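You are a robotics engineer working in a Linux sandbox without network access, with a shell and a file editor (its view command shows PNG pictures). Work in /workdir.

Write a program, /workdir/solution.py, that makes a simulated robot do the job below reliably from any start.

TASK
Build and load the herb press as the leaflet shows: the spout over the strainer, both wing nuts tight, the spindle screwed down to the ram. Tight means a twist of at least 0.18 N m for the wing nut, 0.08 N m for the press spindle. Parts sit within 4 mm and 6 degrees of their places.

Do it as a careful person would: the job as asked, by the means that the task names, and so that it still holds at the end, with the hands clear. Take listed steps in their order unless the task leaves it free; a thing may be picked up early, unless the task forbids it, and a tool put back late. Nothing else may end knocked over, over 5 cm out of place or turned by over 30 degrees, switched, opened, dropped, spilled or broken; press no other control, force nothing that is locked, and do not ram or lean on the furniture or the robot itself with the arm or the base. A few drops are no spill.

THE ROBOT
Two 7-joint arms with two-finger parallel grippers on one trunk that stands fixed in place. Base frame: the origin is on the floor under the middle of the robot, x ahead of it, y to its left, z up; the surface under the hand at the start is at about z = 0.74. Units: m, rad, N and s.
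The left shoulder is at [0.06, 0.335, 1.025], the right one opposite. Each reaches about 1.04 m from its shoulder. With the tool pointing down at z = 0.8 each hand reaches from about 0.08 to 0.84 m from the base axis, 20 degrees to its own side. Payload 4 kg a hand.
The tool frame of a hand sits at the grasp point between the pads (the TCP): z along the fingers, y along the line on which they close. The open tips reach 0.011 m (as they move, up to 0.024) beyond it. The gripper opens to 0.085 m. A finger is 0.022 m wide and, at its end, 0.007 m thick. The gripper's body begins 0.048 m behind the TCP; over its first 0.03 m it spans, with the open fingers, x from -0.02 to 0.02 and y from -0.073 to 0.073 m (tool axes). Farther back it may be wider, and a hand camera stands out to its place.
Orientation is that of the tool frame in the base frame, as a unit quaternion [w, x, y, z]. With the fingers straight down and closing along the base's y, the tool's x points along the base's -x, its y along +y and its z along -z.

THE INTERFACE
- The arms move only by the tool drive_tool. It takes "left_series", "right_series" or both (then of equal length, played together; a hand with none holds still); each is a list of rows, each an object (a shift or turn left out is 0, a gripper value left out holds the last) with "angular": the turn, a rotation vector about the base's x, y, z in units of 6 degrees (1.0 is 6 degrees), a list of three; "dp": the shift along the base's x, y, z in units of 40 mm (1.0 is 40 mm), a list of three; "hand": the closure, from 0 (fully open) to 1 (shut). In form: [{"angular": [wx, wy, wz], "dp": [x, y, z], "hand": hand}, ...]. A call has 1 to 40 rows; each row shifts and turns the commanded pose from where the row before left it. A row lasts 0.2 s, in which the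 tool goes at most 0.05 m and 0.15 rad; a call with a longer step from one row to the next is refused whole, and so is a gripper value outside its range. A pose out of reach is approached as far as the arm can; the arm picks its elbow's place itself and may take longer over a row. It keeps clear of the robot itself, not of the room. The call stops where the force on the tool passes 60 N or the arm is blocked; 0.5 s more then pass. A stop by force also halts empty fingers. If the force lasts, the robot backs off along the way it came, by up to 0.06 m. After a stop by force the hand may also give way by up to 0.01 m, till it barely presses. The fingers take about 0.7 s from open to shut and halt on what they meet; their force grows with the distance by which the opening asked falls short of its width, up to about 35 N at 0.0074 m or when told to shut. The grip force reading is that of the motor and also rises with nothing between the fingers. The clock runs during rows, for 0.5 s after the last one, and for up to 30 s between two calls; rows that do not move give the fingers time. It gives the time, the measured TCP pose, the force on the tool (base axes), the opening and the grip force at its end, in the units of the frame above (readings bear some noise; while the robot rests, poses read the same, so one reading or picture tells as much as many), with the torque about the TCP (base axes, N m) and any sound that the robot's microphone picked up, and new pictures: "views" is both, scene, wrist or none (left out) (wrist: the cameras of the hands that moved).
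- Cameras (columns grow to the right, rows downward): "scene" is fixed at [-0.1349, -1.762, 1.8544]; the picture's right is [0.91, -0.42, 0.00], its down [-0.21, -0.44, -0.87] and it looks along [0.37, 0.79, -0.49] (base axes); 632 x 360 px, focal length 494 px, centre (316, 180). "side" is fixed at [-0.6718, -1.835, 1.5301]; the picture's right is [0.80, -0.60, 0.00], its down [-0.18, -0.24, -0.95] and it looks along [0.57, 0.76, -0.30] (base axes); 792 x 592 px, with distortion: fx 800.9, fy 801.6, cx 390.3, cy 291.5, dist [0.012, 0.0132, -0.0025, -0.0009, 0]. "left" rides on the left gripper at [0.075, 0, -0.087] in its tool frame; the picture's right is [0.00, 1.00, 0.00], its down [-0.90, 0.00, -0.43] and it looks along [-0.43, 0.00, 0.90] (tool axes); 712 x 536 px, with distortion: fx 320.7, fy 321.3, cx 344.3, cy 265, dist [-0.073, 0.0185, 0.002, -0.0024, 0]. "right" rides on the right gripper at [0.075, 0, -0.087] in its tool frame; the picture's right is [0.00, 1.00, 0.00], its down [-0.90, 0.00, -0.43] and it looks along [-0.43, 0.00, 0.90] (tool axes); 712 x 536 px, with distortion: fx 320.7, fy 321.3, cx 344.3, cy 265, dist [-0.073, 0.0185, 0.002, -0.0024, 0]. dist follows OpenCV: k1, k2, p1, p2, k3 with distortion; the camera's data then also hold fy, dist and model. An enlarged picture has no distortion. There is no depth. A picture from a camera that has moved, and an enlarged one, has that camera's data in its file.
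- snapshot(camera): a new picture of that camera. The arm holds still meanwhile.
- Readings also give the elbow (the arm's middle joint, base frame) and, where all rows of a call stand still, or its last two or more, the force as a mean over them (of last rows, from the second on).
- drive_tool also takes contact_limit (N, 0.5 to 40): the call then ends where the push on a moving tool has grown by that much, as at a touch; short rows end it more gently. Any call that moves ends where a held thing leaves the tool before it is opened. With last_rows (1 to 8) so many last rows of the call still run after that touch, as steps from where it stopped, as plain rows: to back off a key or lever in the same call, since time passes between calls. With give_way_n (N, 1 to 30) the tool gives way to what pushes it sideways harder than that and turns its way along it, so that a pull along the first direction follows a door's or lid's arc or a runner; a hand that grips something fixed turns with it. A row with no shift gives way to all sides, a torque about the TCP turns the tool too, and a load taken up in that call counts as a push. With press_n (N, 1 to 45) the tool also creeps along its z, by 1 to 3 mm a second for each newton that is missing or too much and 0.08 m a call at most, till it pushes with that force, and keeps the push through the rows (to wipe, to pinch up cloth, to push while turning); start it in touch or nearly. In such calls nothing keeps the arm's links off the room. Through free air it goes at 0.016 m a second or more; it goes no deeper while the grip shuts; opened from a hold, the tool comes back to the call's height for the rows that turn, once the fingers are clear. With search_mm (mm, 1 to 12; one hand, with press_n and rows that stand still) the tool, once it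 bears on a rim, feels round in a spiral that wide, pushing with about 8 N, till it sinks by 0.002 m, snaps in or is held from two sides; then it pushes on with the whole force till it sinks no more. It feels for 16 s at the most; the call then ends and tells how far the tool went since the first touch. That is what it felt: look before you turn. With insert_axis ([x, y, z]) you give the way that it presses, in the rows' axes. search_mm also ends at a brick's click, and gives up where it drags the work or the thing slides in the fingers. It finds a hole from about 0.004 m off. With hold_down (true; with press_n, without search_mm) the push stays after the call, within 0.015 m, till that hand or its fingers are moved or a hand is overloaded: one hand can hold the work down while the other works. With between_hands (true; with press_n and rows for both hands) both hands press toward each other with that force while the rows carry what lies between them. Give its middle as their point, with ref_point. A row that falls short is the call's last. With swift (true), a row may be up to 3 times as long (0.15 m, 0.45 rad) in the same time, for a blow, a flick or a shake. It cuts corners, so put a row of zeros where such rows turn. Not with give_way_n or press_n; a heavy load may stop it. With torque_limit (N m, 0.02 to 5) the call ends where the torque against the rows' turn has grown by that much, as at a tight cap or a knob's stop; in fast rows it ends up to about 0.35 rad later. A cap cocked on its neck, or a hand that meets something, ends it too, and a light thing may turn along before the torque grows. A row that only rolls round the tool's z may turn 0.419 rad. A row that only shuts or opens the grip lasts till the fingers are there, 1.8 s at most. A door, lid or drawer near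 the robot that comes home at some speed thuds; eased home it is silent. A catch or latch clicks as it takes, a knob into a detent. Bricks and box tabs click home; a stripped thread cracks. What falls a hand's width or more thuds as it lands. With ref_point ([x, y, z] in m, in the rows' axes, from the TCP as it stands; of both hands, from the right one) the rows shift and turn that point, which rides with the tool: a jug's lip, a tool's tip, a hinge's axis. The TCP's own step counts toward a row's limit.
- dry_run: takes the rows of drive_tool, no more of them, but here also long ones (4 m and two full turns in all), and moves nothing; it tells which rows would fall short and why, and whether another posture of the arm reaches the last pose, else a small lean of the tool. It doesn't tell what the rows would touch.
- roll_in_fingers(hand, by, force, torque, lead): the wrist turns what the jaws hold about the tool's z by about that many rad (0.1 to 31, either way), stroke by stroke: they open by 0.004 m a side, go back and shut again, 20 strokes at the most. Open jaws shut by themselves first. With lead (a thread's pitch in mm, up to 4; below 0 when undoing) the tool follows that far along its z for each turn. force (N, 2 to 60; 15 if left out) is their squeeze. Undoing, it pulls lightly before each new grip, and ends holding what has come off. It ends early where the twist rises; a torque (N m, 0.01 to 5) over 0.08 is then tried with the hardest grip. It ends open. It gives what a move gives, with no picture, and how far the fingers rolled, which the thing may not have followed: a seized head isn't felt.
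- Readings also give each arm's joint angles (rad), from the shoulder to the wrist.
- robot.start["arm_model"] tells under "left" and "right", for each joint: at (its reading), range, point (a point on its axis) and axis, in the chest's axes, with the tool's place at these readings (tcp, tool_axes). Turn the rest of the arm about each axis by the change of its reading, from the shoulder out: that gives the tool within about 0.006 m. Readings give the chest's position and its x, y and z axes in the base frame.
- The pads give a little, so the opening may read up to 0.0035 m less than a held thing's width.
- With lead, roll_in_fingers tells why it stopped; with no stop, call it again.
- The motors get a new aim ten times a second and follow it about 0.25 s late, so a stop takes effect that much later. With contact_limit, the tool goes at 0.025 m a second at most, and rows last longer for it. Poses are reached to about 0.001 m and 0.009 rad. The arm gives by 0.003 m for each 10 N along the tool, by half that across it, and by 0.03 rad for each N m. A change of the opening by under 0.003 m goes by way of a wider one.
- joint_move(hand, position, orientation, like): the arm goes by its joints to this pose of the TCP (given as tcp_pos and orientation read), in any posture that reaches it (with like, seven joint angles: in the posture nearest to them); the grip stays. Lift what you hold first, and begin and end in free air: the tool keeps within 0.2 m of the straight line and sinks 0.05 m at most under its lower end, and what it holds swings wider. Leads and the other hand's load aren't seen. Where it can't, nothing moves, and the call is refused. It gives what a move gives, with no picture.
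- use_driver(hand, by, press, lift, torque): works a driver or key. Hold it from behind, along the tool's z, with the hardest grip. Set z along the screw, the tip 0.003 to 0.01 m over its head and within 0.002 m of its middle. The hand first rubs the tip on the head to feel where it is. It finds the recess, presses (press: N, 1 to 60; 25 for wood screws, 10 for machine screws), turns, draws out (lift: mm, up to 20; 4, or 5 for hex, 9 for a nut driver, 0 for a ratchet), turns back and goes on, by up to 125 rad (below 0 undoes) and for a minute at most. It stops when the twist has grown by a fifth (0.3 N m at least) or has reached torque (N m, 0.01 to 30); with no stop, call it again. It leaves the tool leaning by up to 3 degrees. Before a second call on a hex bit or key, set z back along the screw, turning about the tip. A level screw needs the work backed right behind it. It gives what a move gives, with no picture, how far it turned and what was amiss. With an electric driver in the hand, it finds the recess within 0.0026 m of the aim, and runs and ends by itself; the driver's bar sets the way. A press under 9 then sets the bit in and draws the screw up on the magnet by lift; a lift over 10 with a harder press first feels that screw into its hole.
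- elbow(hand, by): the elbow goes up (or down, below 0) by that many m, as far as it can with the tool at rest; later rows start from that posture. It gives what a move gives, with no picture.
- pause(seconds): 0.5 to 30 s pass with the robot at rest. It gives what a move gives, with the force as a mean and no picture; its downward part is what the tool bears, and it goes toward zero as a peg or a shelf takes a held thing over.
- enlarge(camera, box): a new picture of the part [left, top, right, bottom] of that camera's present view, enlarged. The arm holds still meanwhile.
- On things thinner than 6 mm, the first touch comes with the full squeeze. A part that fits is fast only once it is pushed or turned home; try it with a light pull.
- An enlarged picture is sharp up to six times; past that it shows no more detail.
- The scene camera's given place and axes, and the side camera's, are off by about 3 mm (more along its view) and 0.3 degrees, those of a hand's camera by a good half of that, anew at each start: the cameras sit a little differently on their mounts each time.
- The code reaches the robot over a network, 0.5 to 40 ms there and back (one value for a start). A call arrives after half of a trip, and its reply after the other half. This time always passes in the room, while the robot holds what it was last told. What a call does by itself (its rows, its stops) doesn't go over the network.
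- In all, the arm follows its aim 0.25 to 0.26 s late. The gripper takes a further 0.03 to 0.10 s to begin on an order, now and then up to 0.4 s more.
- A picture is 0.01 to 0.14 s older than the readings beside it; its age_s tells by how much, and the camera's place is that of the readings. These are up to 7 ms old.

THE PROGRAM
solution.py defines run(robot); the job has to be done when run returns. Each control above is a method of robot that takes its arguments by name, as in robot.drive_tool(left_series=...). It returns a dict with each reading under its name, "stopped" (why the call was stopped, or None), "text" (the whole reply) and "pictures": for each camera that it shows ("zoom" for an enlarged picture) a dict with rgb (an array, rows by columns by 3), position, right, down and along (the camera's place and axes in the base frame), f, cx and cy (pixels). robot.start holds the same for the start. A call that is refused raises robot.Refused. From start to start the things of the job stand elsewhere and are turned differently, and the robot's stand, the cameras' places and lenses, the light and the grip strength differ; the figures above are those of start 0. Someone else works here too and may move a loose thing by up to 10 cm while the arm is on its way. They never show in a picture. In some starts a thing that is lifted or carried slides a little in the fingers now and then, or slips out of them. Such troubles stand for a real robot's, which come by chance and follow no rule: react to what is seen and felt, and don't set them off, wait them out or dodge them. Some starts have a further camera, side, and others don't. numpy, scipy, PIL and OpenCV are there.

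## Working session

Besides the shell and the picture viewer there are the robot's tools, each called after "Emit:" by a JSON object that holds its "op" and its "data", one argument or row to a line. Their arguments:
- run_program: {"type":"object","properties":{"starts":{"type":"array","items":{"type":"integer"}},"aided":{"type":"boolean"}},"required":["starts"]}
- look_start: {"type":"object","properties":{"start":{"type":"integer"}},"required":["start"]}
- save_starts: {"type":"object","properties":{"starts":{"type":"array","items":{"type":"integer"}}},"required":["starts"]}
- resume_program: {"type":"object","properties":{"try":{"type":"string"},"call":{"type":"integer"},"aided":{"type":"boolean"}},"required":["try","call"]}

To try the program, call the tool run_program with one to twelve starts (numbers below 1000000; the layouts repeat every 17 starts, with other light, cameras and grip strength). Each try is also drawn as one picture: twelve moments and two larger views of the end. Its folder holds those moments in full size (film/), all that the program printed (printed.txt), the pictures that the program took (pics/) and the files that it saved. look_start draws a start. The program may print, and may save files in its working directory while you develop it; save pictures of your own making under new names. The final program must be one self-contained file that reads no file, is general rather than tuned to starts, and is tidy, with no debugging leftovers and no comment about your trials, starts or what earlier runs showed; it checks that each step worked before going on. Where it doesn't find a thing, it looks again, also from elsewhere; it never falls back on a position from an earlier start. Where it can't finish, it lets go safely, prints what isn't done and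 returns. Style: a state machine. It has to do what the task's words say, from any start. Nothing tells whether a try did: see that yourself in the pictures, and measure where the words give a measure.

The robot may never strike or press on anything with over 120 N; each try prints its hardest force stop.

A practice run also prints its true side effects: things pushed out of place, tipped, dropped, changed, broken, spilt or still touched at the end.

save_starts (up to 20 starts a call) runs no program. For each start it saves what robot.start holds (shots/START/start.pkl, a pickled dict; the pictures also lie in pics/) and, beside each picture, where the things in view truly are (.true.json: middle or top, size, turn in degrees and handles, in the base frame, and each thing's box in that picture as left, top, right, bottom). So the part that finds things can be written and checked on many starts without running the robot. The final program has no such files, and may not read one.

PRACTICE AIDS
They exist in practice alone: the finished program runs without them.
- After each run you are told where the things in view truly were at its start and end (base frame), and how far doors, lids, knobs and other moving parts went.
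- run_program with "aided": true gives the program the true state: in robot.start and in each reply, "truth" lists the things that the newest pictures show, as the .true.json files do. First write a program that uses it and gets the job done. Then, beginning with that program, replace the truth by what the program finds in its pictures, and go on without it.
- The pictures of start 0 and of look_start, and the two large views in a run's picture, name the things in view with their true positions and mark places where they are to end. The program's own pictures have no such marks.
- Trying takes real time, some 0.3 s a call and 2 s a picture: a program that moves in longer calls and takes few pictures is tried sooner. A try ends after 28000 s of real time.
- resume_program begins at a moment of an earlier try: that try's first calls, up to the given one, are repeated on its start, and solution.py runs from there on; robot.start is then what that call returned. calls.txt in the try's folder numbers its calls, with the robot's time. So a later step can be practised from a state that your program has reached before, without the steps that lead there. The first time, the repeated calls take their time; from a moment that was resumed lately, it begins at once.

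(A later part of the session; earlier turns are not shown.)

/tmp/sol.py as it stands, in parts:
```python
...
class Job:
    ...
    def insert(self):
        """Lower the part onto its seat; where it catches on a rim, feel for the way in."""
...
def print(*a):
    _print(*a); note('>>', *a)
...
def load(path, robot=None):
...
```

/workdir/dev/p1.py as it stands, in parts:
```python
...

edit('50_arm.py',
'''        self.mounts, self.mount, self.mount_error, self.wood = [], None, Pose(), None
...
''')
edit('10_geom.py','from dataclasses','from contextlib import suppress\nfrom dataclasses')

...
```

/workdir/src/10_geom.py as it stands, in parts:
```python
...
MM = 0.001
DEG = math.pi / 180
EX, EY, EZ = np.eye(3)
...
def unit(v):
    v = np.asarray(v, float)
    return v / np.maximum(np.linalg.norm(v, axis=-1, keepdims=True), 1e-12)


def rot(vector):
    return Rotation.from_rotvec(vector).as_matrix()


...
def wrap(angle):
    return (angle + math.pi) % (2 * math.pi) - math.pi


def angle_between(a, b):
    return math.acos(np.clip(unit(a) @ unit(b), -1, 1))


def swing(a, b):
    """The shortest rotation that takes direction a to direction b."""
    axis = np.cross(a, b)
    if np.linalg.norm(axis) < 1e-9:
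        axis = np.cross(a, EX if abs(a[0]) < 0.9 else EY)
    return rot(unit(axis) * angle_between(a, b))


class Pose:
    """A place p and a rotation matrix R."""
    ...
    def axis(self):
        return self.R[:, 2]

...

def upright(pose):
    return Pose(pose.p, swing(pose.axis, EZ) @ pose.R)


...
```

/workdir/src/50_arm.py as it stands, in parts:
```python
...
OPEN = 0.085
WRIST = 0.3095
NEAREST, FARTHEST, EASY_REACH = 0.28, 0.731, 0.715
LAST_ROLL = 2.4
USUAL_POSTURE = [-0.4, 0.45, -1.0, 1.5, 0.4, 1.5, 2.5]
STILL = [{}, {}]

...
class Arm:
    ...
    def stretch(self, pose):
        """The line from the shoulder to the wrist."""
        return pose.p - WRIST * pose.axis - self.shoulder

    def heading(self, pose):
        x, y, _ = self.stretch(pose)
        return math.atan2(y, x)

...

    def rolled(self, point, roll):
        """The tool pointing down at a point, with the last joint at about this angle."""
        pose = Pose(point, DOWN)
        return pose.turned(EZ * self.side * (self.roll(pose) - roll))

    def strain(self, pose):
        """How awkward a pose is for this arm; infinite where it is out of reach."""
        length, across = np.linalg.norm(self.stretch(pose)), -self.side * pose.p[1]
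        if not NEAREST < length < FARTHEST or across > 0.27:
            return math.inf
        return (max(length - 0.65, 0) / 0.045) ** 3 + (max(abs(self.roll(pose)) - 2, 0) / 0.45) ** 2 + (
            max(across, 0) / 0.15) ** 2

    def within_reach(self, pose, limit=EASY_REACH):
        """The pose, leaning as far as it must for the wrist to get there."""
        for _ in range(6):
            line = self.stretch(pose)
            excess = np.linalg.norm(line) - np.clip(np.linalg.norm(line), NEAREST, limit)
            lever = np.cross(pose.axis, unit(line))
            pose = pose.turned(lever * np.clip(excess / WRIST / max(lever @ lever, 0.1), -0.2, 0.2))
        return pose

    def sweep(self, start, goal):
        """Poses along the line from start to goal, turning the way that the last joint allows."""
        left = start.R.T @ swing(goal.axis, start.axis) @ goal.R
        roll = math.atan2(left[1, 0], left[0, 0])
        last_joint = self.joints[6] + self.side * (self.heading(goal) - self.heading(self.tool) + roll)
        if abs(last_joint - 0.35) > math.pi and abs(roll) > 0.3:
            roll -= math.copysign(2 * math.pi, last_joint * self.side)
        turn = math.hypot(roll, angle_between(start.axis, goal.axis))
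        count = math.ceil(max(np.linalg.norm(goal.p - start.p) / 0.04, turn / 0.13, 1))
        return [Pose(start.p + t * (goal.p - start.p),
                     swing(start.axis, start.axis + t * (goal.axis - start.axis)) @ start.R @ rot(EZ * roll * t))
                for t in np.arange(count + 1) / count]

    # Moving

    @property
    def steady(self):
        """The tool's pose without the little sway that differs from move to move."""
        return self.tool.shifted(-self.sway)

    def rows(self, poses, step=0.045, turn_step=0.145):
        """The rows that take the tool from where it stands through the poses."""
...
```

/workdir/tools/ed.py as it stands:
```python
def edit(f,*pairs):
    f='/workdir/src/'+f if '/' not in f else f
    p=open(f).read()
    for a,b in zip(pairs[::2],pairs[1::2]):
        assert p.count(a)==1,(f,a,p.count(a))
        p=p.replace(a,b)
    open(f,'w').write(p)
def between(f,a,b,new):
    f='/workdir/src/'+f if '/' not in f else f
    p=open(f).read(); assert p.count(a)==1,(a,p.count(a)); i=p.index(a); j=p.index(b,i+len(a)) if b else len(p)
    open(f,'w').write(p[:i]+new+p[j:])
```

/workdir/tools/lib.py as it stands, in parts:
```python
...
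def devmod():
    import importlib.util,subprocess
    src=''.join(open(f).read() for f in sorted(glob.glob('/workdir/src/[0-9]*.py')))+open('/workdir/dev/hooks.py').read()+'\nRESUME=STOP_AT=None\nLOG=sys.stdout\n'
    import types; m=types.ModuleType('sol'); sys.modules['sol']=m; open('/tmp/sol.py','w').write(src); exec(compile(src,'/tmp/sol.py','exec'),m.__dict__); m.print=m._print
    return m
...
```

```bash
cd /workdir && sed -n 290,545p src/70_job.py; cat dev/hooks.py dev/true_job.py; cat tools/mk.py
```

```text
        self.table = table_outline(views)
        found = search(FRAME, views, [], self.table)
        if not found:
            raise Setback("the press frame is not to be seen")
        frame = Thing(FRAME, found[0][1])
        self.things, fits = [frame], []
        for arm in self.arms:
            self.use(arm)
            for roll in (2.1, 0, -2.1):
                self.travel(arm, arm.rolled((*frame.pose.p[:2], 0.99), roll))
                views.append(arm.look(frame.middle - 0.03 * EZ, 0.13))
            fits.append(calibrate(arm, FRAME.shape, frame.pose, [view for view in views if view.arm is arm], []))
            note("calibrated", fits[-1].p, fits[-1].yaw / DEG, arm.mount_error.p / MM, rotvec(arm.mount_error.R) / DEG, arm.mount.p)  # dev
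        frame.pose, self.frame = mean_pose(fits), frame
        self.take_stock(views)
        return State.FIND if any(map(self.missing, PARTS)) else State.CHOOSE

    def find(self):
        """Look again for what is missing: round where the part in hand was last, then over the whole table."""
        arm, lost, self.thing = self.arm, self.thing, None
        if lost in self.things and not lost.seated:
            self.things.remove(lost)
            views, last = [], lost.pose.p
            for roll in (1.5, -1.5):
                self.travel(arm, arm.rolled((*last[:2], 1.02), roll), OPEN)
                views.append(arm.look())
                self.review(views[-1])
            self.take_stock(views, (last[:2] - 0.16, last[:2] + 0.16))
            if not self.missing(lost.kind):
                return State.CHOOSE
        for arm in self.arms:
            self.park(arm)
        self.take_stock(self.look_over_table(STATIONS if self.setbacks % 2 else OTHER_STATIONS))
        if self.step and not self.loose(self.step.kind):
            raise Setback(f"the {self.step.kind.name} is not to be seen")
        return State.CHOOSE

    def choose(self):
        """Take up the leaflet's next step."""
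        to_do = [step for step in self.steps if not step.thing]
        if not to_do:
            return State.FINISH
        self.step, kind = to_do[0], to_do[0].kind
        if not self.loose(kind):
            return State.FIND
        self.plan([step for step in to_do if step.kind is kind], self.loose(kind))
        return State.APPROACH

    def approach(self):
        """Go over the part and see that it, and what is round it, is still there."""
        arm, was = self.arm, self.thing.pose
        self.travel(arm, self.over_part(0.06), self.taking[1])
        self.review(arm.look())
        if not self.sight(self.thing):
            return State.FIND
        self.plan([self.step], [self.thing])
        if np.linalg.norm(self.thing.pose.p - was.p) > 0.015 or arm is not self.arm:
            return State.APPROACH
        return State.GRASP

    def grasp(self):
        """Take a last close look, feel down round the part and close the fingers on it."""
        arm, thing = self.arm, self.thing
        was, (tool, opening) = thing.pose, self.taking
        self.travel(arm, self.over_part(0.012), opening)
        if not self.sight(thing):
            return State.FIND
        if np.linalg.norm(thing.pose.p - was.p) > 4 * MM:
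            return State.APPROACH
        tool = thing.pose @ was.inverse() @ tool
        arm.go(arm.within_reach(tool.shifted(EZ * (arm.tool.p[2] - tool.p[2])), FARTHEST), 1 * MM)
        touched = arm.drive(arm.rows([tool], 3.5 * MM), contact_limit=4)
        if not touched and arm.tool.p[2] > tool.p[2] + 0.6 * MM:
            arm.feel(EZ * (tool.p[2] - arm.tool.p[2]), 3)
        if arm.tool.p[2] > tool.p[2] + 2.5 * MM:
            raise Setback(f"the fingers met something on their way down to the {thing.kind.name}")
        self.close_fingers()
        off = tool.local(arm.tool.p) * [1, 0, 1]
        self.grip, thing.views = Grip(self.grip.pose @ Pose(off), self.grip.width, 0), []
        return State.CARRY

    def carry(self):
        """Take the part over its seat or, where this grip will not do there, over a free place for a new one."""
        if self.direct:
            others = self.others(self.thing)
            cost, self.place = plan_placing(self.arm, self.grip, self.seats(self.step), others, self.step)
            self.direct = cost < 2 * DETOUR
            note("aim", cost)  # dev
        if not self.direct:
            self.place = self.free_place()
        note("carry", self.direct, self.place.p, "tool yaw", (self.place @ self.grip.pose).yaw / DEG)  # dev
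        self.travel(self.arm, self.over_place(0.02))
        return State.ALIGN if self.direct else State.SET_DOWN

    def set_down(self):
        self.sight_load()
        self.arm.go(self.over_place(8 * MM), 1.5 * MM)
        if self.lower(3) > 4 * MM:
            raise Setback(f"something lies where the {self.thing.kind.name} was to be set down")
        self.let_go()
        self.thing.pose = Pose([*self.thing.pose.p[:2], self.place.p[2]], upright(self.thing.pose).R)
        return State.CHOOSE

    def align(self):
        """Measure the frame and the held part, and bring the part just over its seat."""
        arm = self.arm
        self.check_hold()
        self.sight_frame()
        for close in (False, True, True):
            self.sight_load()
            if not self.aim_at_seat():
                raise Setback(f"the {self.thing.kind.name} sits badly in the fingers")
            goal = self.over_place(3 * MM)
            there = close and np.linalg.norm(goal.p - arm.tool.p) < 2.5 * MM
            arm.go(goal, 0.4 * MM if there else 1.5 * MM)
            if there:
                break
        return State.START_THREAD if self.step.pitch else State.INSERT

    def insert(self):
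        """Lower the part onto its seat; where it catches on a rim, feel for the way in."""
        arm, step = self.arm, self.step
        short = self.lower(4)
        if short > 2.5 * MM and step.entry > 1:
            arm.drive([{}] * 5, press_n=8, search_mm=3, insert_axis=[0, 0, -1])
            self.check_hold()
            short = self.thing.pose.p[2] - self.place.p[2]
            note("searched", (self.thing.pose.p - self.place.p) / MM)  # dev
        if short > max(4, 0.4 * step.entry) * MM:
            raise Setback(f"the {step.kind.name} does not go home")
        self.let_go()
        return State.CHECK

    def start_thread(self):
        """Set the part on its thread, turn it in under a light push, and try it with a light pull."""
        arm, step = self.arm, self.step
        self.idle_force, self.idle_twist = arm.force, arm.moment[2]
        self.lower(3)
        angle, height = arm.spin_left(-1), arm.tool.p[2]
        turns = np.linspace(0, angle, 2 + int(angle / 0.14))[1:]
        arm.drive(arm.rows([arm.steady.turned(-EZ * turn, self.thing.pose.p) for turn in turns]),
                  press_n=3, insert_axis=[0, 0, -1], torque_limit=0.2)
        note("sank", (height - arm.tool.p[2]) / MM, "of", angle / 2 / math.pi * step.pitch)  # dev
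        self.check_hold()
        if arm.pull(8 * MM, 4):
            raise Setback(f"the thread of the {step.kind.name} has not caught")
        self.turned = angle
        return State.REGRIP

    def screwed(self):
        """How far the part has gone down its thread, by the turns that it was given."""
        return min(self.turned / (2 * math.pi) * self.step.pitch, self.step.travel) * MM

    def regrip(self):
        """Open, turn the hand back, and take the part again, straight and in the middle."""
        arm, kind = self.arm, self.step.kind
        spare, tips = THREAD_HOLDS[kind]
        arm.set_gap(self.grip.width + spare * MM)
        height = self.place.p[2] - self.screwed() + tips * MM + fingertip(self.grip.width)
        arm.go(Pose([*self.place.p[:2], height], swing(arm.tool.axis, -EZ) @ arm.tool.R), 0.8 * MM)
        if arm.spin(math.pi if kind is NUT else arm.spin_left(1), 0.39):
            raise Setback(f"the fingers met something as they went back round the {kind.name}")
        self.idle_force, self.idle_twist = arm.force, arm.moment[2]
        self.close_fingers()
        return State.SCREW

    def turn(self, angle, step, **options):
        """Turn the held part clockwise along its thread; gives the reason where that was stopped."""
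        arm, yaw = self.arm, self.arm.tool.yaw
        stopped = arm.spin(-angle, step, self.step.pitch * MM, **options)
        self.turned += (yaw - arm.tool.yaw + 0.3) % (2 * math.pi) - 0.3
        self.thing.pose = flat(self.place.p - self.screwed() * EZ, arm.tool.yaw)
        return stopped

    def screw(self):
        """One stroke of the wrist: brisk while the thread's end is far, slow near it."""
        arm, step = self.arm, self.step
        far = (step.travel / step.pitch - 0.6) * 2 * math.pi - self.turned
        if far < -8 * math.pi:
            raise Setback(f"the {step.kind.name} turns without end")
        stopped = far > 0.3 and self.turn(min(far, arm.spin_left(-1)), 0.35, torque_limit=0.15)
        if not stopped and arm.spin_left(-1) > 0.3:
            stopped = self.turn(arm.spin_left(-1), 0.1, torque_limit=0.12)
        note("turns", self.turned / 2 / math.pi, "F", arm.force - self.idle_force, "M", arm.moment[2] - self.idle_twist, stopped)  # dev
        return State.TIGHTEN if stopped else State.REGRIP

    def tighten(self):
        """Take up the play in the fingers, then go on in small steps until the twist is well over what counts."""
        arm, twist = self.arm, self.step.twist
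        if self.turn(max(min(1, arm.spin_left(-1)), 0.04), 0.04, torque_limit=twist):
            for _ in range(10):
                self.turn(0.06 / self.step.pitch, 0.1)
                note("twist", self.turned / 2 / math.pi, arm.moment[2] - self.idle_twist, arm.force - self.idle_force)  # dev
                if arm.moment[2] - self.idle_twist > twist:
                    self.let_go()
                    return State.CHECK
        return State.SCREW if arm.spin_left(-1) > 0.3 else State.REGRIP

    def check(self):
        """See that the part sits where it belongs, if need be from a second side."""
        arm, thing, step = self.arm, self.thing, self.step
        kind, others = thing.kind, self.others(thing)
        seat = Pose(self.seat(step).p - step.travel * MM * EZ, upright(thing.pose).R)
        for least in (kind.least, 0.7 * kind.least):
            view = arm.look(seat(kind.shape.middle), kind.shape.radius + 0.015)
            merit, pose = fit_seated(kind, seat, view, others, range(-30, 31, 10) if step.pitch else (0,))
            note("check", merit, (pose.p - seat.p) / MM, angle_between(pose.axis, EZ) / DEG, wrap(pose.yaw - self.frame.pose.yaw) / DEG)  # dev
            show("check", view, thing.kind, pose, others, expected=seat)  # dev
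            if merit > least:
                thing.pose, thing.seated, step.thing = pose, True, thing
                self.turned, self.setbacks = None, 0
                print(f"the {kind.name} is in place")
                return State.CHOOSE
            self.travel(arm, arm.rolled(seat.p + 0.14 * EZ, -math.copysign(1, arm.roll(arm.tool))))
        raise Setback(f"the {kind.name} is not seen in its place")

    def recover(self):
        """Get the hand clear after a setback, and go on from what it now holds."""
        if not self.frame:
            return State.SURVEY
        if not self.thing or self.thing.seated:
            return State.CHOOSE
        if self.turned is not None:
            return State.REGRIP
        if self.has_hold():
            if self.arm.pull(max(self.over_place(0.02).p[2] - self.arm.tool.p[2], 0.01), 9):
                self.direct = self.direct and self.setbacks % 3 != 0
                return State.CARRY
            self.check_hold()
            self.let_go()
            return State.CHECK
        if not self.holding:
            self.arm.set_gap(self.taking[1])
        self.holding = False
        self.rise(0.06)
        return State.FIND

    def finish(self):
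        """Let go, take the hands away and say what is left undone."""
        with suppress(Setback, self.robot.Refused):
            if self.holding:
                self.let_go()
            for arm in self.arms:
                self.park(arm)
        missing = [step.kind.name for step in self.steps if not step.thing]
        print("Not done: " + ", ".join(missing) if missing else "The press is built and loaded.")
        return None


def run(robot):
    Job(robot).run()


# ======== dev hooks
import pickle, time, os, sys, io, traceback
np.set_printoptions(precision=4, suppress=True, linewidth=250)
LOG = None
T0 = time.time()
CALLS = [0]
TRUTH = [None]
def fmt(a):
    if isinstance(a, (float, np.floating)): return '%.3g' % a
    if isinstance(a, np.ndarray): return '[' + ' '.join(('%.4f' if 0.02 < abs(a).max() < 1.3 and len(a) == 3 and 0.7 < a[2] < 1.3 and a[0] > 0.2 else '%.2f') % v for v in a.ravel()) + ']'
    if isinstance(a, (list, tuple)): return '(' + ' '.join(map(fmt, a)) + ')'
    return str(a)
def note(*a):
    global LOG
    if LOG is None: LOG = open('log.txt', 'w')
    LOG.write(' '.join(map(fmt, a)) + '\n'); LOG.flush()
_print = print
def print(*a):
    _print(*a); note('>>', *a)
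def trace(arm, n, options):
    r = arm.reply
    extra = [l for l in r['text'].split('\n') if not l.startswith(('left', 'right', 'chest', 'time_s'))]
    note('      .', CALLS[0], r['time_s'], arm.hand[0], n, options or '', arm.tool.p, 'yaw %.0f' % (arm.tool.yaw / DEG), 'gap %.1f' % (arm.gap * 1000), 'F', arm.force, 'M', arm.moment, 'q', arm.joints, *extra)
def show(name, view, kind, pose, others, **more):
    P(open('v%03d_%s_%s.pkl' % (CALLS[0], name, kind.name.split()[-1]), 'wb')).dump(dict(view=view, kind=kind, pose=pose, others=[([k for k in FIXTURES + PARTS if k.shape is s][0], p) for s, p in others], truth=TRUTH[0], **more))
    for t in TRUTH[0] or []:
        if t['name'].split()[-1] == kind.name.split()[-1] and np.linalg.norm(np.subtract(t['centre'], pose(kind.shape.middle))) < 0.05:
            note('      true', (np.subtract(t['centre'], pose(kind.shape.middle))) / MM, 'yaw', t['yaw'], 'tilt', t['tilt'], 'foot', t['foot_top_z'][0], {k: v for k, v in t.items() if k not in ('name','centre','size','yaw','tilt','foot_top_z','box')} or '')
    im = (255 * (view.rgb / 255.) ** 0.75).astype(np.uint8)
    p, _ = view.edges(kind.shape, pose, others)
    for q in view.project(p): cv2.circle(im, tuple(int(v * 16) for v in q), 18, (255, 0, 0), -1, cv2.LINE_AA, 4)
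    cv2.imwrite('v%03d_%s_%s.jpg' % (CALLS[0], name, kind.name.split()[-1]), im[:, :, ::-1])
class Counting:
    def __init__(s, robot): s.r = robot; s.start = robot.start; s.Refused = robot.Refused
    def __getattr__(s, name):
        f = getattr(s.r, name)
        def call(**k):
            CALLS[0] += 1
            r = f(**k)
            if r.get('truth'): TRUTH[0] = r['truth'] if isinstance(r['truth'], list) else r['truth'].get('things')
            return r
        return call
SAVED = {}
class P(pickle.Pickler):
    def persistent_id(s, o):
        if isinstance(o, Counting): return ('robot',)
        if isinstance(o, Kind): return ('kind', o.name)
        if isinstance(o, State): return ('state', o.name)
        if isinstance(o, type) and o.__name__ in ('Job', 'Arm', 'Pose', 'View', 'Thing', 'Step', 'Grip'): return ('class', o.__name__)
        if isinstance(o, np.ndarray) and o.nbytes > 100000:
            if id(o) not in SAVED:
                SAVED[id(o)] = (o, os.path.abspath('a%d.npy' % len(SAVED)))
                if o.dtype == np.uint8: SAVED[id(o)] = (o, SAVED[id(o)][1][:-3] + 'png'); cv2.imwrite(SAVED[id(o)][1], o)
                else: SAVED[id(o)] = (o, None)
            return ('array', os.path.basename(SAVED[id(o)][1] or ''), o.shape)
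def load(path, robot=None):
    cache = {}
    class U(pickle.Unpickler):
        def persistent_load(s, p):
            if p[0] == 'robot': return robot
            if p[0] == 'kind': return [k for k in FIXTURES + PARTS if k.name == p[1]][0]
            if p[0] == 'state': return State[p[1]]
            if p[0] == 'class': return globals()[p[1]]
            if not p[1]: return np.ones(p[2], np.float32)
            if p[1] not in cache: cache[p[1]] = cv2.imread(os.path.join(os.path.dirname(path), p[1]))
            return cache[p[1]]
    return U(open(path, 'rb')).load()
def checkpoint(job, state):
    note('##', state.name, job.thing.kind.name if job.thing else '', 'call', CALLS[0], 'real %.0f' % (time.time() - T0), 'cpu %.0f' % time.process_time())
    if state.name not in ('REGRIP', 'SCREW') or job.turned < 5: P(open('c%03d_%s.pkl' % (CALLS[0], state.name), 'wb')).dump((job, state))
    if STOP_AT and STOP_AT(job, state): raise SystemExit
def run(robot):
    robot = Counting(robot)
    try:
        if RESUME:
            job, state = load(RESUME, robot); CALLS[0] = int(os.path.basename(RESUME)[1:].split('_')[0])
            fresh = leaflet_steps()
            for a, b in zip(job.steps, fresh): a.__dict__.update({k: v for k, v in b.__dict__.items() if k != 'thing'})
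            for k, v in Job.__new__(Job).__dict__.items(): job.__dict__.setdefault(k, v)
            if 'experiment' in globals(): return experiment(job, state)
            job.run(state)
        else: Job(robot).run()
    except SystemExit: pass
    except Exception: note(traceback.format_exc()); raise

NAMES = {'press frame':FRAME,'press ram':RAM,'press beam':BEAM,'brass collar':COLLAR,'wing nut':NUT,'press spindle':SPINDLE,'stave basket':BASKET,'oil cup':CUP,'brass strainer':STRAINER,'drip pan':PAN,'drain disc':DISC,'herb bag':BAG,'teal parts tray':TEAL_TRAY,'cream parts tray':CREAM_TRAY}
def tp(t):
    k = NAMES[t['name']]; pose = flat([*t['centre'][:2], t['foot_top_z'][0]], t['yaw'] * DEG)
    return pose.shifted(pose.R[:, 1] * .013) if k is PAN else pose
def true_job(raw):
    robot = Counting(raw); job = Job(robot)
    TRUTH[0] = raw.start['truth'] if isinstance(raw.start['truth'], list) else raw.start['truth']['things']
    job.things = [Thing(NAMES[t['name']], tp(t)) for t in TRUTH[0] if t['name'] in NAMES]
    job.frame = [t for t in job.things if t.kind is FRAME][0]
    views = [a.look() for a in job.arms]
    for a, v in zip(job.arms, views): a.wood = wood_tone([v])
    job.table = np.array([[0.3,-0.6],[1.05,-0.6],[1.05,0.6],[0.3,0.6]])
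    return job
def tr(name): return [t for t in TRUTH[0] if t['name'] == name][0]
"""mk.py [final] [resume=path] [stop=expr] [exp=file]"""
import sys,glob,re
a=dict(x.split('=',1) if '=' in x else (x,1) for x in sys.argv[1:])
src=''.join(open(f).read() for f in sorted(glob.glob('/workdir/src/[0-9]*.py')))
if 'final' in a: src=''.join(l for l in src.splitlines(True) if not l.rstrip().endswith('# dev'))
else:
    res=sorted(glob.glob('/workdir/runs/'+a['resume']))[-1] if 'resume' in a else None
    if res: print(res)
    src+=open('/workdir/dev/hooks.py').read()+f"\nRESUME={res!r}\nSTOP_AT={'lambda job,state: '+a['stop'] if 'stop' in a else None}\n"
    if 'exp' in a: src+=open(a['exp']).read()
open('/workdir/solution.py','w').write(src); compile(src,'s','exec'); print(len(src.splitlines()),'lines')
```

```bash
cd /workdir && cat tools/lib.py tools/ed.py; ls runs | tail -12; ls runs/024_start24 | tail -40 | tr '\n' ' '; cat dev/t10.py
```

```text
import glob,pickle,sys,math,json
sys.path.insert(0,'/workdir/tools')
from vt import *
from truth import truth
def build(upto='99'):
    src=''.join(open(f).read() for f in sorted(glob.glob('/workdir/src/[0-9]*.py')) if f.split('/')[-1][:2]<=upto)
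    import os
    if not os.path.exists('/workdir/dev/built.py') or open('/workdir/dev/built.py').read()!=src: open('/workdir/dev/built.py','w').write(src)
    sys.path.insert(0,'/workdir/dev')
    import built
    return built
def overlay(S,view,items,k=1,others=()):
    im=cv2.resize(view.rgb,None,fx=k,fy=k,interpolation=cv2.INTER_CUBIC)
    im=(255*(im/255.)**0.75).astype(np.uint8)
    for shape,pose in items:
        p,_=view.edges(shape,pose,others)
        for q in view.project(p): cv2.circle(im,tuple(int(v*16) for v in ((q+.5)*k-.5)),20,(255,0,0),-1,cv2.LINE_AA,4)
    return im
class FakeArm:
    def __init__(s,S,hand,gap=0.085):
        s.hand=hand; s.gap=gap; s.mount_error=S.Pose(); s.mount=S.Pose([.0751,0,-.0875],S.rot(np.array([-349.1,-349.05,1542.15])/1000))
def record(S):
    c0=S.Shape.circle
    def circle(self,r,z,x=0,y=0,**k):
        self.__dict__.setdefault('circs',[]).append((r,z,x,y)); return c0(self,r,z,x,y,**k)
    S.Shape.circle=circle
def edge_report(S,shape,poses,views,others=(),reach=1.0,xy=0):
    rows={}
    if not isinstance(poses,list): poses=[poses]*len(views)
    for v,pose in zip(views,poses):
        pts,ac=v.edges(shape,pose,others)
        if len(pts)<8: continue
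        off,con=v.find_edges(pts,ac,reach/1000)
        loc=pose.local(pts)*1000; a=ac@pose.R
        for l,aa,o,c in zip(loc,a,off,con):
            key=None
            for r,z,x,y in getattr(shape,'circs',[]):
                if abs(np.hypot(l[0]-x,l[1]-y)-r)<1e-3 and abs(l[2]-z)<1e-3: key=('circle',r,z,x,y); break
            else:
                for r,m in shape.sides:
                    x,y=m[0,:2]*1000
                    if abs(np.hypot(l[0]-x,l[1]-y)-r*1000)<1e-3: key=('side',round(r*1000,2),0,round(x),round(y)); break
            if key: rad=S.unit([l[0]-x,l[1]-y,0])
            else:
                e=shape.edge_points*1000; j=np.argmin(np.linalg.norm(e-l,axis=1)); t=shape.edge_tangents[j]
                rad=S.unit(np.cross(t,[0,0,1])); rad=rad*np.sign(rad@l); key=('line',*(rad*(rad@l))[:2].round(0).astype(int).tolist(),round(float(l[2]),1) if abs(t[2])<1e-6 else 'slope')
            rows.setdefault(key,[]).append((aa@rad,aa[2],o*1000,c,*(aa[:2]*(key[0]!='line')*xy)))
    for k,r in sorted(rows.items(),key=str):
        r=np.array(r)
        if len(r)<8: continue
        w=r[:,3]**2/(r[:,3]**2+.12**2); x=np.zeros(4); A=r[:,[0,1,4,5]]
        for it in range(8):
            e=r[:,2]-A@x; ww=w/(1+(e/0.3)**2)
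            x=np.linalg.solve(A.T@(A*ww[:,None])+0.02*np.eye(4),A.T@(ww*r[:,2]))
        print('   ',*k,'| n',len(r),('dr %.2f dz %.2f'+' dx %.2f dy %.2f'*xy)%tuple(x[:2+2*xy]),'con %.2f'%np.median(r[:,3]),'inl %.2f'%np.mean((abs(e)<.35)&(r[:,3]>.08)))
NAMES={'press frame':'frame','press ram':'ram','press beam':'beam','brass collar':'collar','wing nut':'nut','press spindle':'spindle','stave basket':'basket','oil cup':'cup','brass strainer':'strainer','drip pan':'pan','drain disc':'disc','herb bag':'bag','teal parts tray':'teal','cream parts tray':'cream'}
def true_pose(S,t):
    k=NAMES[t['name']]
    pose=S.flat([*t['centre'][:2],t['foot_top_z'][0]],t['yaw']*S.DEG)
    if t['tilt']>1 and k in('beam','nut'): pose.p[2]=t['centre'][2]-.0103
    if k=='pan': pose=pose.shifted(pose.R[:,1]*.013)
    return k,pose
def devmod():
    import importlib.util,subprocess
    src=''.join(open(f).read() for f in sorted(glob.glob('/workdir/src/[0-9]*.py')))+open('/workdir/dev/hooks.py').read()+'\nRESUME=STOP_AT=None\nLOG=sys.stdout\n'
    import types; m=types.ModuleType('sol'); sys.modules['sol']=m; open('/tmp/sol.py','w').write(src); exec(compile(src,'/tmp/sol.py','exec'),m.__dict__); m.print=m._print
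    return m
def ck(S,pat):
    return S.load(sorted(glob.glob('/workdir/runs/'+pat))[-1])[0]
def vrect(v,o,ur,vr,s=10,grid=2,R=np.eye(3),axes=(0,1)):
    c=v.camera; d=dict(position=c.p,right=c.R[:,0],down=c.R[:,1],along=c.R[:,2],f=v.f,cx=v.centre[0]-.5,cy=v.centre[1]-.5,rgb=v.rgb)
    return rect(d,o,R[:,axes[0]],R[:,axes[1]],ur,vr,s,grid)
def picview(S,run,n,arm):
    d=glob.glob('/workdir/runs/'+run)[-1]
    p=json.load(open(f'{d}/pics/{n:03d}_zoom.json')); p['rgb']=cv2.imread(f'{d}/pics/{n:03d}_zoom.png')[:,:,::-1].copy()
    return S.View(p,arm)
def edit(f,*pairs):
    f='/workdir/src/'+f if '/' not in f else f
    p=open(f).read()
    for a,b in zip(pairs[::2],pairs[1::2]):
        assert p.count(a)==1,(f,a,p.count(a))
        p=p.replace(a,b)
    open(f,'w').write(p)
def between(f,a,b,new):
    f='/workdir/src/'+f if '/' not in f else f
    p=open(f).read(); assert p.count(a)==1,(a,p.count(a)); i=p.index(a); j=p.index(b,i+len(a)) if b else len(p)
    open(f,'w').write(p[:i]+new+p[j:])
020_start20
021_start22
021_start23
021_start24
022_start20
022_start24
023_start22
023_start24
024_start24
024_start25
024_start26
024_start29
v198_sight_collar.jpg v198_sight_collar.pkl v210_sight_collar.jpg v210_sight_collar.pkl v212_sight_collar.jpg v212_sight_collar.pkl v217_frame_frame.jpg v217_frame_frame.pkl v218_load_collar.jpg v218_load_collar.pkl v220_load_collar.jpg v220_load_collar.pkl v224_check_collar.jpg v224_check_collar.pkl v227_sight_nut.jpg v227_sight_nut.pkl v229_sight_nut.jpg v229_sight_nut.pkl v234_load_nut.jpg v234_load_nut.pkl v241_sight_nut.jpg v241_sight_nut.pkl v243_sight_nut.jpg v243_sight_nut.pkl v247_frame_frame.jpg v247_frame_frame.pkl v248_load_nut.jpg v248_load_nut.pkl v250_load_nut.jpg v250_load_nut.pkl v311_check_nut.jpg v311_check_nut.pkl v314_sight_nut.jpg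 v314_sight_nut.pkl v316_sight_nut.jpg v316_sight_nut.pkl v355_sight_nut.jpg v355_sight_nut.pkl v357_sight_nut.jpg v357_sight_nut.pkl import sys; sys.path.insert(0,'/workdir/tools')
from lib import *
S=build('45'); from built import *
import time
np.set_printoptions(precision=1,suppress=True,linewidth=150)
K=dict(frame=FRAME,teal=TEAL_TRAY,cream=CREAM_TRAY,cup=CUP,strainer=STRAINER,pan=PAN,disc=DISC,bag=BAG,basket=BASKET,ram=RAM,beam=BEAM,collar=COLLAR,nut=NUT,spindle=SPINDLE)
for s in map(int,sys.argv[1:]):
    V=pickle.load(open(f'data/survey{s}.pkl','rb')); t0=time.time()
    arms={h:FakeArm(S,h) for h in('left','right')}
    views=[View(z,arms[h]) for h,z,p,R,g in V]
    for a in arms.values(): a.wood=wood_tone([v for v in views if v.arm is a])
    T=[(K[true_pose(S,t)[0]],true_pose(S,t)[1],t['tilt']) for t in truth(s) if t['name'] in NAMES]
    others=[]; line=[]; table=table_outline(views)
    for k in FIXTURES+(PAN,BEAM,DISC,SPINDLE,BAG,STRAINER,CUP,BASKET,RAM,COLLAR,NUT):
        t1=time.time(); c=search(k,views,others,table,wanted=k.count)
        if k is FRAME:
            for a in arms.values(): calibrate(a,k.shape,c[0][1],[v for v in views if v.arm is a],[])
        others+=[(k.shape,p) for q,p in c[:k.count]]
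        tr=[(p,tl) for kk,p,tl in T if kk is k]; good=[];bad=[]
        for q,p in c:
            d=[(np.linalg.norm((p(k.shape.middle)-x(k.shape.middle))[:2])*1000,x,tl) for x,tl in tr]
            if d and min(d,key=lambda e:e[0])[0]<8:
                e,x,tl=min(d,key=lambda e:e[0]); dy=abs(wrap((p.yaw-x.yaw)*k.fold)/max(k.fold,1))/DEG
                if dy<30: good.append('%.2f(%.1f z%.1f y%.0f t%.0f/%d)'%(q,e,(p.p[2]-x.p[2])*1000,dy,angle_between(p.axis,EZ)/DEG,tl)); continue
            bad.append('%.2f'%q+(str((p.p[:2]*100).round())+'%.0f'%(p.yaw/DEG) if not bad else ''))
        line.append(f"{k.name.split()[-1]} {' '.join(good)}{' MISS' if len(good)<len(tr) else ''}{' x'+bad[0] if bad else ''}")
    print(s,'%.0fs'%(time.time()-t0),'; '.join(line),flush=True)
```

```bash
cd /workdir && ls -t dev | head -20 | tr '\n' ' '; cat dev/rim_test.py; cat dev/t28.py; cat tools/vt.py | head -60
```

```text
t28.py t27.py rim_test.py peg_test.py t26.py t25.py t24.py t23.py collar_test.py true_job.py pan_test.py t20.py hooks.py p1.py t22.py t21.py e1.py t16.py built.py t15.py def run(raw):
    job = true_job(raw); pan = job.loose(PAN)[0]; job.thing = pan
    arm = job.arms[0] if pan.pose.p[1] > 0 else job.arms[1]; job.use(arm)
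    for tips, dx, dy in ((11.5, 0, 0), (11.5, 3, 1.5), (13, -3, -1.5), (10.3, 0, 0), (11.5, 0, 0), (11.5, 0, 0)):
        pan.pose = tp(tr('drip pan'))
        tool = min([pan.pose @ flat((0, 0, 0), h * DEG) @ Pose(np.array([dx, s * 50.3 + dy, tips]) * MM + EZ * fingertip(0.004), DOWN) for h in (90, 270) for s in (1, -1)], key=arm.strain)
        job.travel(arm, tool.shifted(0.03 * EZ), 0.018); arm.go(tool.shifted(0.02 * EZ), 0.6 * MM)
        touched = arm.drive(arm.rows([tool], 3.5 * MM), contact_limit=4)
        z0 = arm.tool.p[2]
        arm.set_gap(0); t0 = tr('drip pan'); ref = arm.tool.local(t0['centre'])
        _print(tips, dx, dy, bool(touched), 'z', fmt((z0 - tool.p[2]) / MM), 'rose', fmt((arm.tool.p[2] - z0) / MM), 'gap', fmt(arm.gap / MM), 'N', arm.reply[arm.hand + '_gripper_force'], end=' | ')
        up = tool.shifted(0.04 * EZ)
        st = arm.drive(arm.rows([up, up.shifted(-0.08 * EX).turned(EZ * 0.5), up.shifted(0.05 * EY), up]) + STILL * 2); t = tr('drip pan')
        _print('up', st, 'gap', fmt(arm.gap / MM), 'off', fmt((arm.tool.local(t['centre']) - ref) / MM), 'tilt', t['tilt'], 'yaw', t['yaw'] - t0['yaw'])
        arm.drive(arm.rows([tool], 5 * MM), contact_limit=4); arm.set_gap(0.013); arm.follow([tool.shifted(0.04 * EZ)])
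import sys; sys.path.insert(0,'/workdir/tools')
from lib import *
S=devmod(); MM=1e-3; from sol import *
import os
cv2.imread=lambda *a:np.zeros((2,2,3),np.uint8)
D=[]
for f in sorted(glob.glob('/workdir/runs/02[14]*/c*_*.pkl'))[::3]:
    job,_=S.load(f)
    for a in job.arms: D.append((a,np.array(a.reply[a.hand+'_elbow'])))
print(len(D))
def forearm(a,pose,sw):
    line=a.stretch(pose); d=np.linalg.norm(line)
    drop=math.acos(np.clip((d*d+.3143**2-.4208**2)/(2*d*.3143),-1,1))
    return rot(-unit(line)*a.side*sw)@rot(unit(np.cross(EZ,line))*drop)@unit(line)
sws=[]
for a,e in D:
    line=unit(a.stretch(a.tool)); u=unit(EZ-line*line[2]); w=np.cross(u,line)*a.side; v=e-a.shoulder
    sws.append(math.atan2(v@w,v@u))
print('swivel',np.percentile(sws,[2,10,50,90,98]).round(2))
for sw in (0,.2,.3,.4,.5):
    er=[];eb=[]
    for a,e in D:
        f=forearm(a,a.tool,sw); x,y,z=f@a.tool.R
        er.append(wrap(a.side*math.atan2(-y,x)-a.joints[6])); eb.append(math.acos(z)-a.joints[5])
    print(sw,np.percentile(er,[1,10,50,90,99]).round(2),np.percentile(eb,[1,10,50,90,99]).round(2))
print('old',np.percentile([wrap(a.roll(a.tool)-a.joints[6]) for a,e in D],[1,10,50,90,99]).round(2))
import numpy as np, cv2
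def tile(ims,n,sz=(475,358)):
    ims=[cv2.resize(i,sz,interpolation=cv2.INTER_AREA) for i in ims]
    while len(ims)%n: ims.append(ims[0]*0)
    return np.vstack([np.hstack(ims[i:i+n]) for i in range(0,len(ims),n)])
def save(name,im): cv2.imwrite(f'/workdir/view/{name}.png',np.ascontiguousarray(im[:,:,::-1]))
def proj(c,P):
    v=np.asarray(P)-c['position']; z=v@c['along']; x=v@c['right']/z; y=v@c['down']/z
    if 'dist' in c:
        k1,k2,p1,p2,k3=c['dist']; r=x*x+y*y; k=1+r*(k1+r*(k2+r*k3))
        x,y=x*k+2*p1*x*y+p2*(r+2*x*x),y*k+p1*(r+2*y*y)+2*p2*x*y
    return np.stack([c['cx']+c['f']*x,c['cy']+c.get('fy',c['f'])*y],-1)
def rect(c,o,u,v,ur,vr,s=8,grid=5):
    a=np.arange(ur[0],ur[1],1/s); b=np.arange(vr[1],vr[0],-1/s)
    P=np.array(o)+a[None,:,None]*np.array(u)/1000+b[:,None,None]*np.array(v)/1000
    m=proj(c,P).astype(np.float32)
    im=cv2.remap(c['rgb'],m[...,0],m[...,1],cv2.INTER_LINEAR)
    im=(255*(im/255.)**0.7).astype(np.uint8)
    if grid:
        o2=im.copy()
        for g in range(int(np.ceil(ur[0]/grid))*grid,int(ur[1])+1,grid):
            x=int((g-ur[0])*s); cv2.line(o2,(x,0),(x,im.shape[0]),(0,0,255) if g%(2*grid) else (255,0,0),1)
        for g in range(int(np.ceil(vr[0]/grid))*grid,int(vr[1])+1,grid):
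            y=int((vr[1]-g)*s); cv2.line(o2,(0,y),(im.shape[1],y),(0,0,255) if g%(2*grid) else (255,0,0),1)
        im=cv2.addWeighted(im,0.65,o2,0.35,0)
        for g in range(int(np.ceil(ur[0]/grid/2))*grid*2,int(ur[1])+1,grid*2): cv2.putText(im,str(g),(int((g-ur[0])*s)+2,12),0,0.4,(255,0,0),1)
        for g in range(int(np.ceil(vr[0]/grid/2))*grid*2,int(vr[1])+1,grid*2): cv2.putText(im,str(g),(2,int((vr[1]-g)*s)-2),0,0.4,(255,0,0),1)
    return im
def side(c,o,ur,vr,**k):
    d=np.array(o)-c['position']; d[2]=0; d/=np.linalg.norm(d)
    return rect(c,o,[d[1],-d[0],0],[0,0,1],ur,vr,**k)
def hcat(ims):
    h=max(i.shape[0] for i in ims); return np.hstack([np.pad(i,((0,h-i.shape[0]),(0,4),(0,0))) for i in ims])
def vcat(ims):
    w=max(i.shape[1] for i in ims); return np.vstack([np.pad(i,((0,4),(0,w-i.shape[1]),(0,0))) for i in ims])
```

```bash
cd /workdir && cp -r src /workdir/dev/src_before_drop && cat > /tmp/e1.py <<'EOF'
import sys; sys.path.insert(0,'/workdir/tools')
from ed import *
edit('50_arm.py',
'''WRIST = 0.3095
''','''UPPER_ARM, FOREARM, WRIST = 0.4208, 0.3143, 0.3095
''')
between('50_arm.py','    def heading(self, pose):','    def rolled(self','''    def wrist(self, pose):
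        """About how far the wrist bends at this pose, and where the last joint stands; the elbow is up and out."""
        line = self.stretch(pose)
        length, along, aside = np.linalg.norm(line), unit(line), unit([-line[1], line[0], 0])
        cos = min((length ** 2 + FOREARM ** 2 - UPPER_ARM ** 2) / (2 * length * FOREARM), 1)
        sag = 0.877 * unit(along * along[2] - EZ) - 0.479 * self.side * aside
        x, y, z = (cos * along + math.sqrt(max(1 - cos ** 2, 0)) * sag) @ pose.R
        return math.atan2(math.hypot(x, y), z), self.side * math.atan2(-y, x)

    def roll(self, pose):
        return self.wrist(pose)[1]

''')
between('50_arm.py','    def strain(self, pose):','    def within_reach','''    def strain(self, pose):
        """How awkward a pose is for this arm; infinite where it is out of reach."""
        length, across = np.linalg.norm(self.stretch(pose)), -self.side * pose.p[1]
        if not NEAREST < length < FARTHEST or across > 0.27 or lean_of(pose) > MOST_LEAN + 3 * DEG:
            return math.inf
        bend, roll = self.wrist(pose)
        excess = np.maximum([(length - 0.65) / 0.045, (abs(roll) - 2) / 0.45, across / 0.15,
                             (bend - 1.8) / 0.06, (0.7 - bend) / 0.1], 0)
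        return excess[0] ** 3 + excess[1:] @ excess[1:] if 0.3 < bend < 2 else math.inf

''')
between('50_arm.py','    def sweep(self, start, goal):','    # Moving','''    def sweep(self, start, goal):
        """Poses along the line from start to goal, turning the way that the last joint allows."""
        def line(roll):
            turn = math.hypot(roll, angle_between(start.axis, goal.axis))
            count = math.ceil(max(np.linalg.norm(goal.p - start.p) / 0.04, turn / 0.13, 1))
            return [Pose(start.p + t * (goal.p - start.p),
                         swing(start.axis, start.axis + t * (goal.axis - start.axis)) @ start.R @ rot(EZ * roll * t))
                    for t in np.arange(count + 1) / count]

        left = start.R.T @ swing(goal.axis, start.axis) @ goal.R
        shortest = math.atan2(left[1, 0], left[0, 0])
        rolls = np.unwrap([self.roll(pose) for pose in line(shortest)])
        last_joint = self.joints[6] + rolls[-1] - rolls[0]
        too_far = abs(last_joint - 0.35) > math.pi and abs(shortest) > 0.3
        return line(shortest - too_far * math.copysign(2 * math.pi, last_joint * self.side))

''')
edit('50_arm.py','LAST_ROLL = 2.4\n','LAST_ROLL = 2.4\nMOST_LEAN = 60 * DEG\n')
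edit('10_geom.py','def upright(pose):','''def tilt_of(pose):
    return math.acos(min(max(pose.axis[2], -1), 1))


def lean_of(tool):
    return math.pi - tilt_of(tool)


def upright(pose):''')
EOF
python /tmp/e1.py && cat > dev/t29.py <<'EOF'
import sys; sys.path.insert(0,'/workdir/tools')
from lib import *
S=devmod(); MM=1e-3; from sol import *
cv2.imread=lambda *a:np.zeros((2,2,3),np.uint8)
D=[]
for f in sorted(glob.glob('/workdir/runs/02[14]*/c*_*.pkl'))[::5]:
    job,_=S.load(f); D+=job.arms
print(np.percentile([wrap(a.roll(a.tool)-a.joints[6]) for a in D],[1,10,50,90,99]).round(2), np.percentile([a.wrist(a.tool)[0]-a.joints[5] for a in D],[1,10,50,90,99]).round(2), np.percentile([a.wrist(a.tool)[0] for a in D],[0,1,10,50,90,99,100]).round(2))
EOF
python dev/t29.py; grep -n "heading(" src/*.py
```

```text
[-0.63 -0.2  -0.01  0.19  0.29] [-0.24 -0.12  0.    0.05  0.18] [0.47 0.63 1.04 1.43 1.49 1.73 1.84]
```

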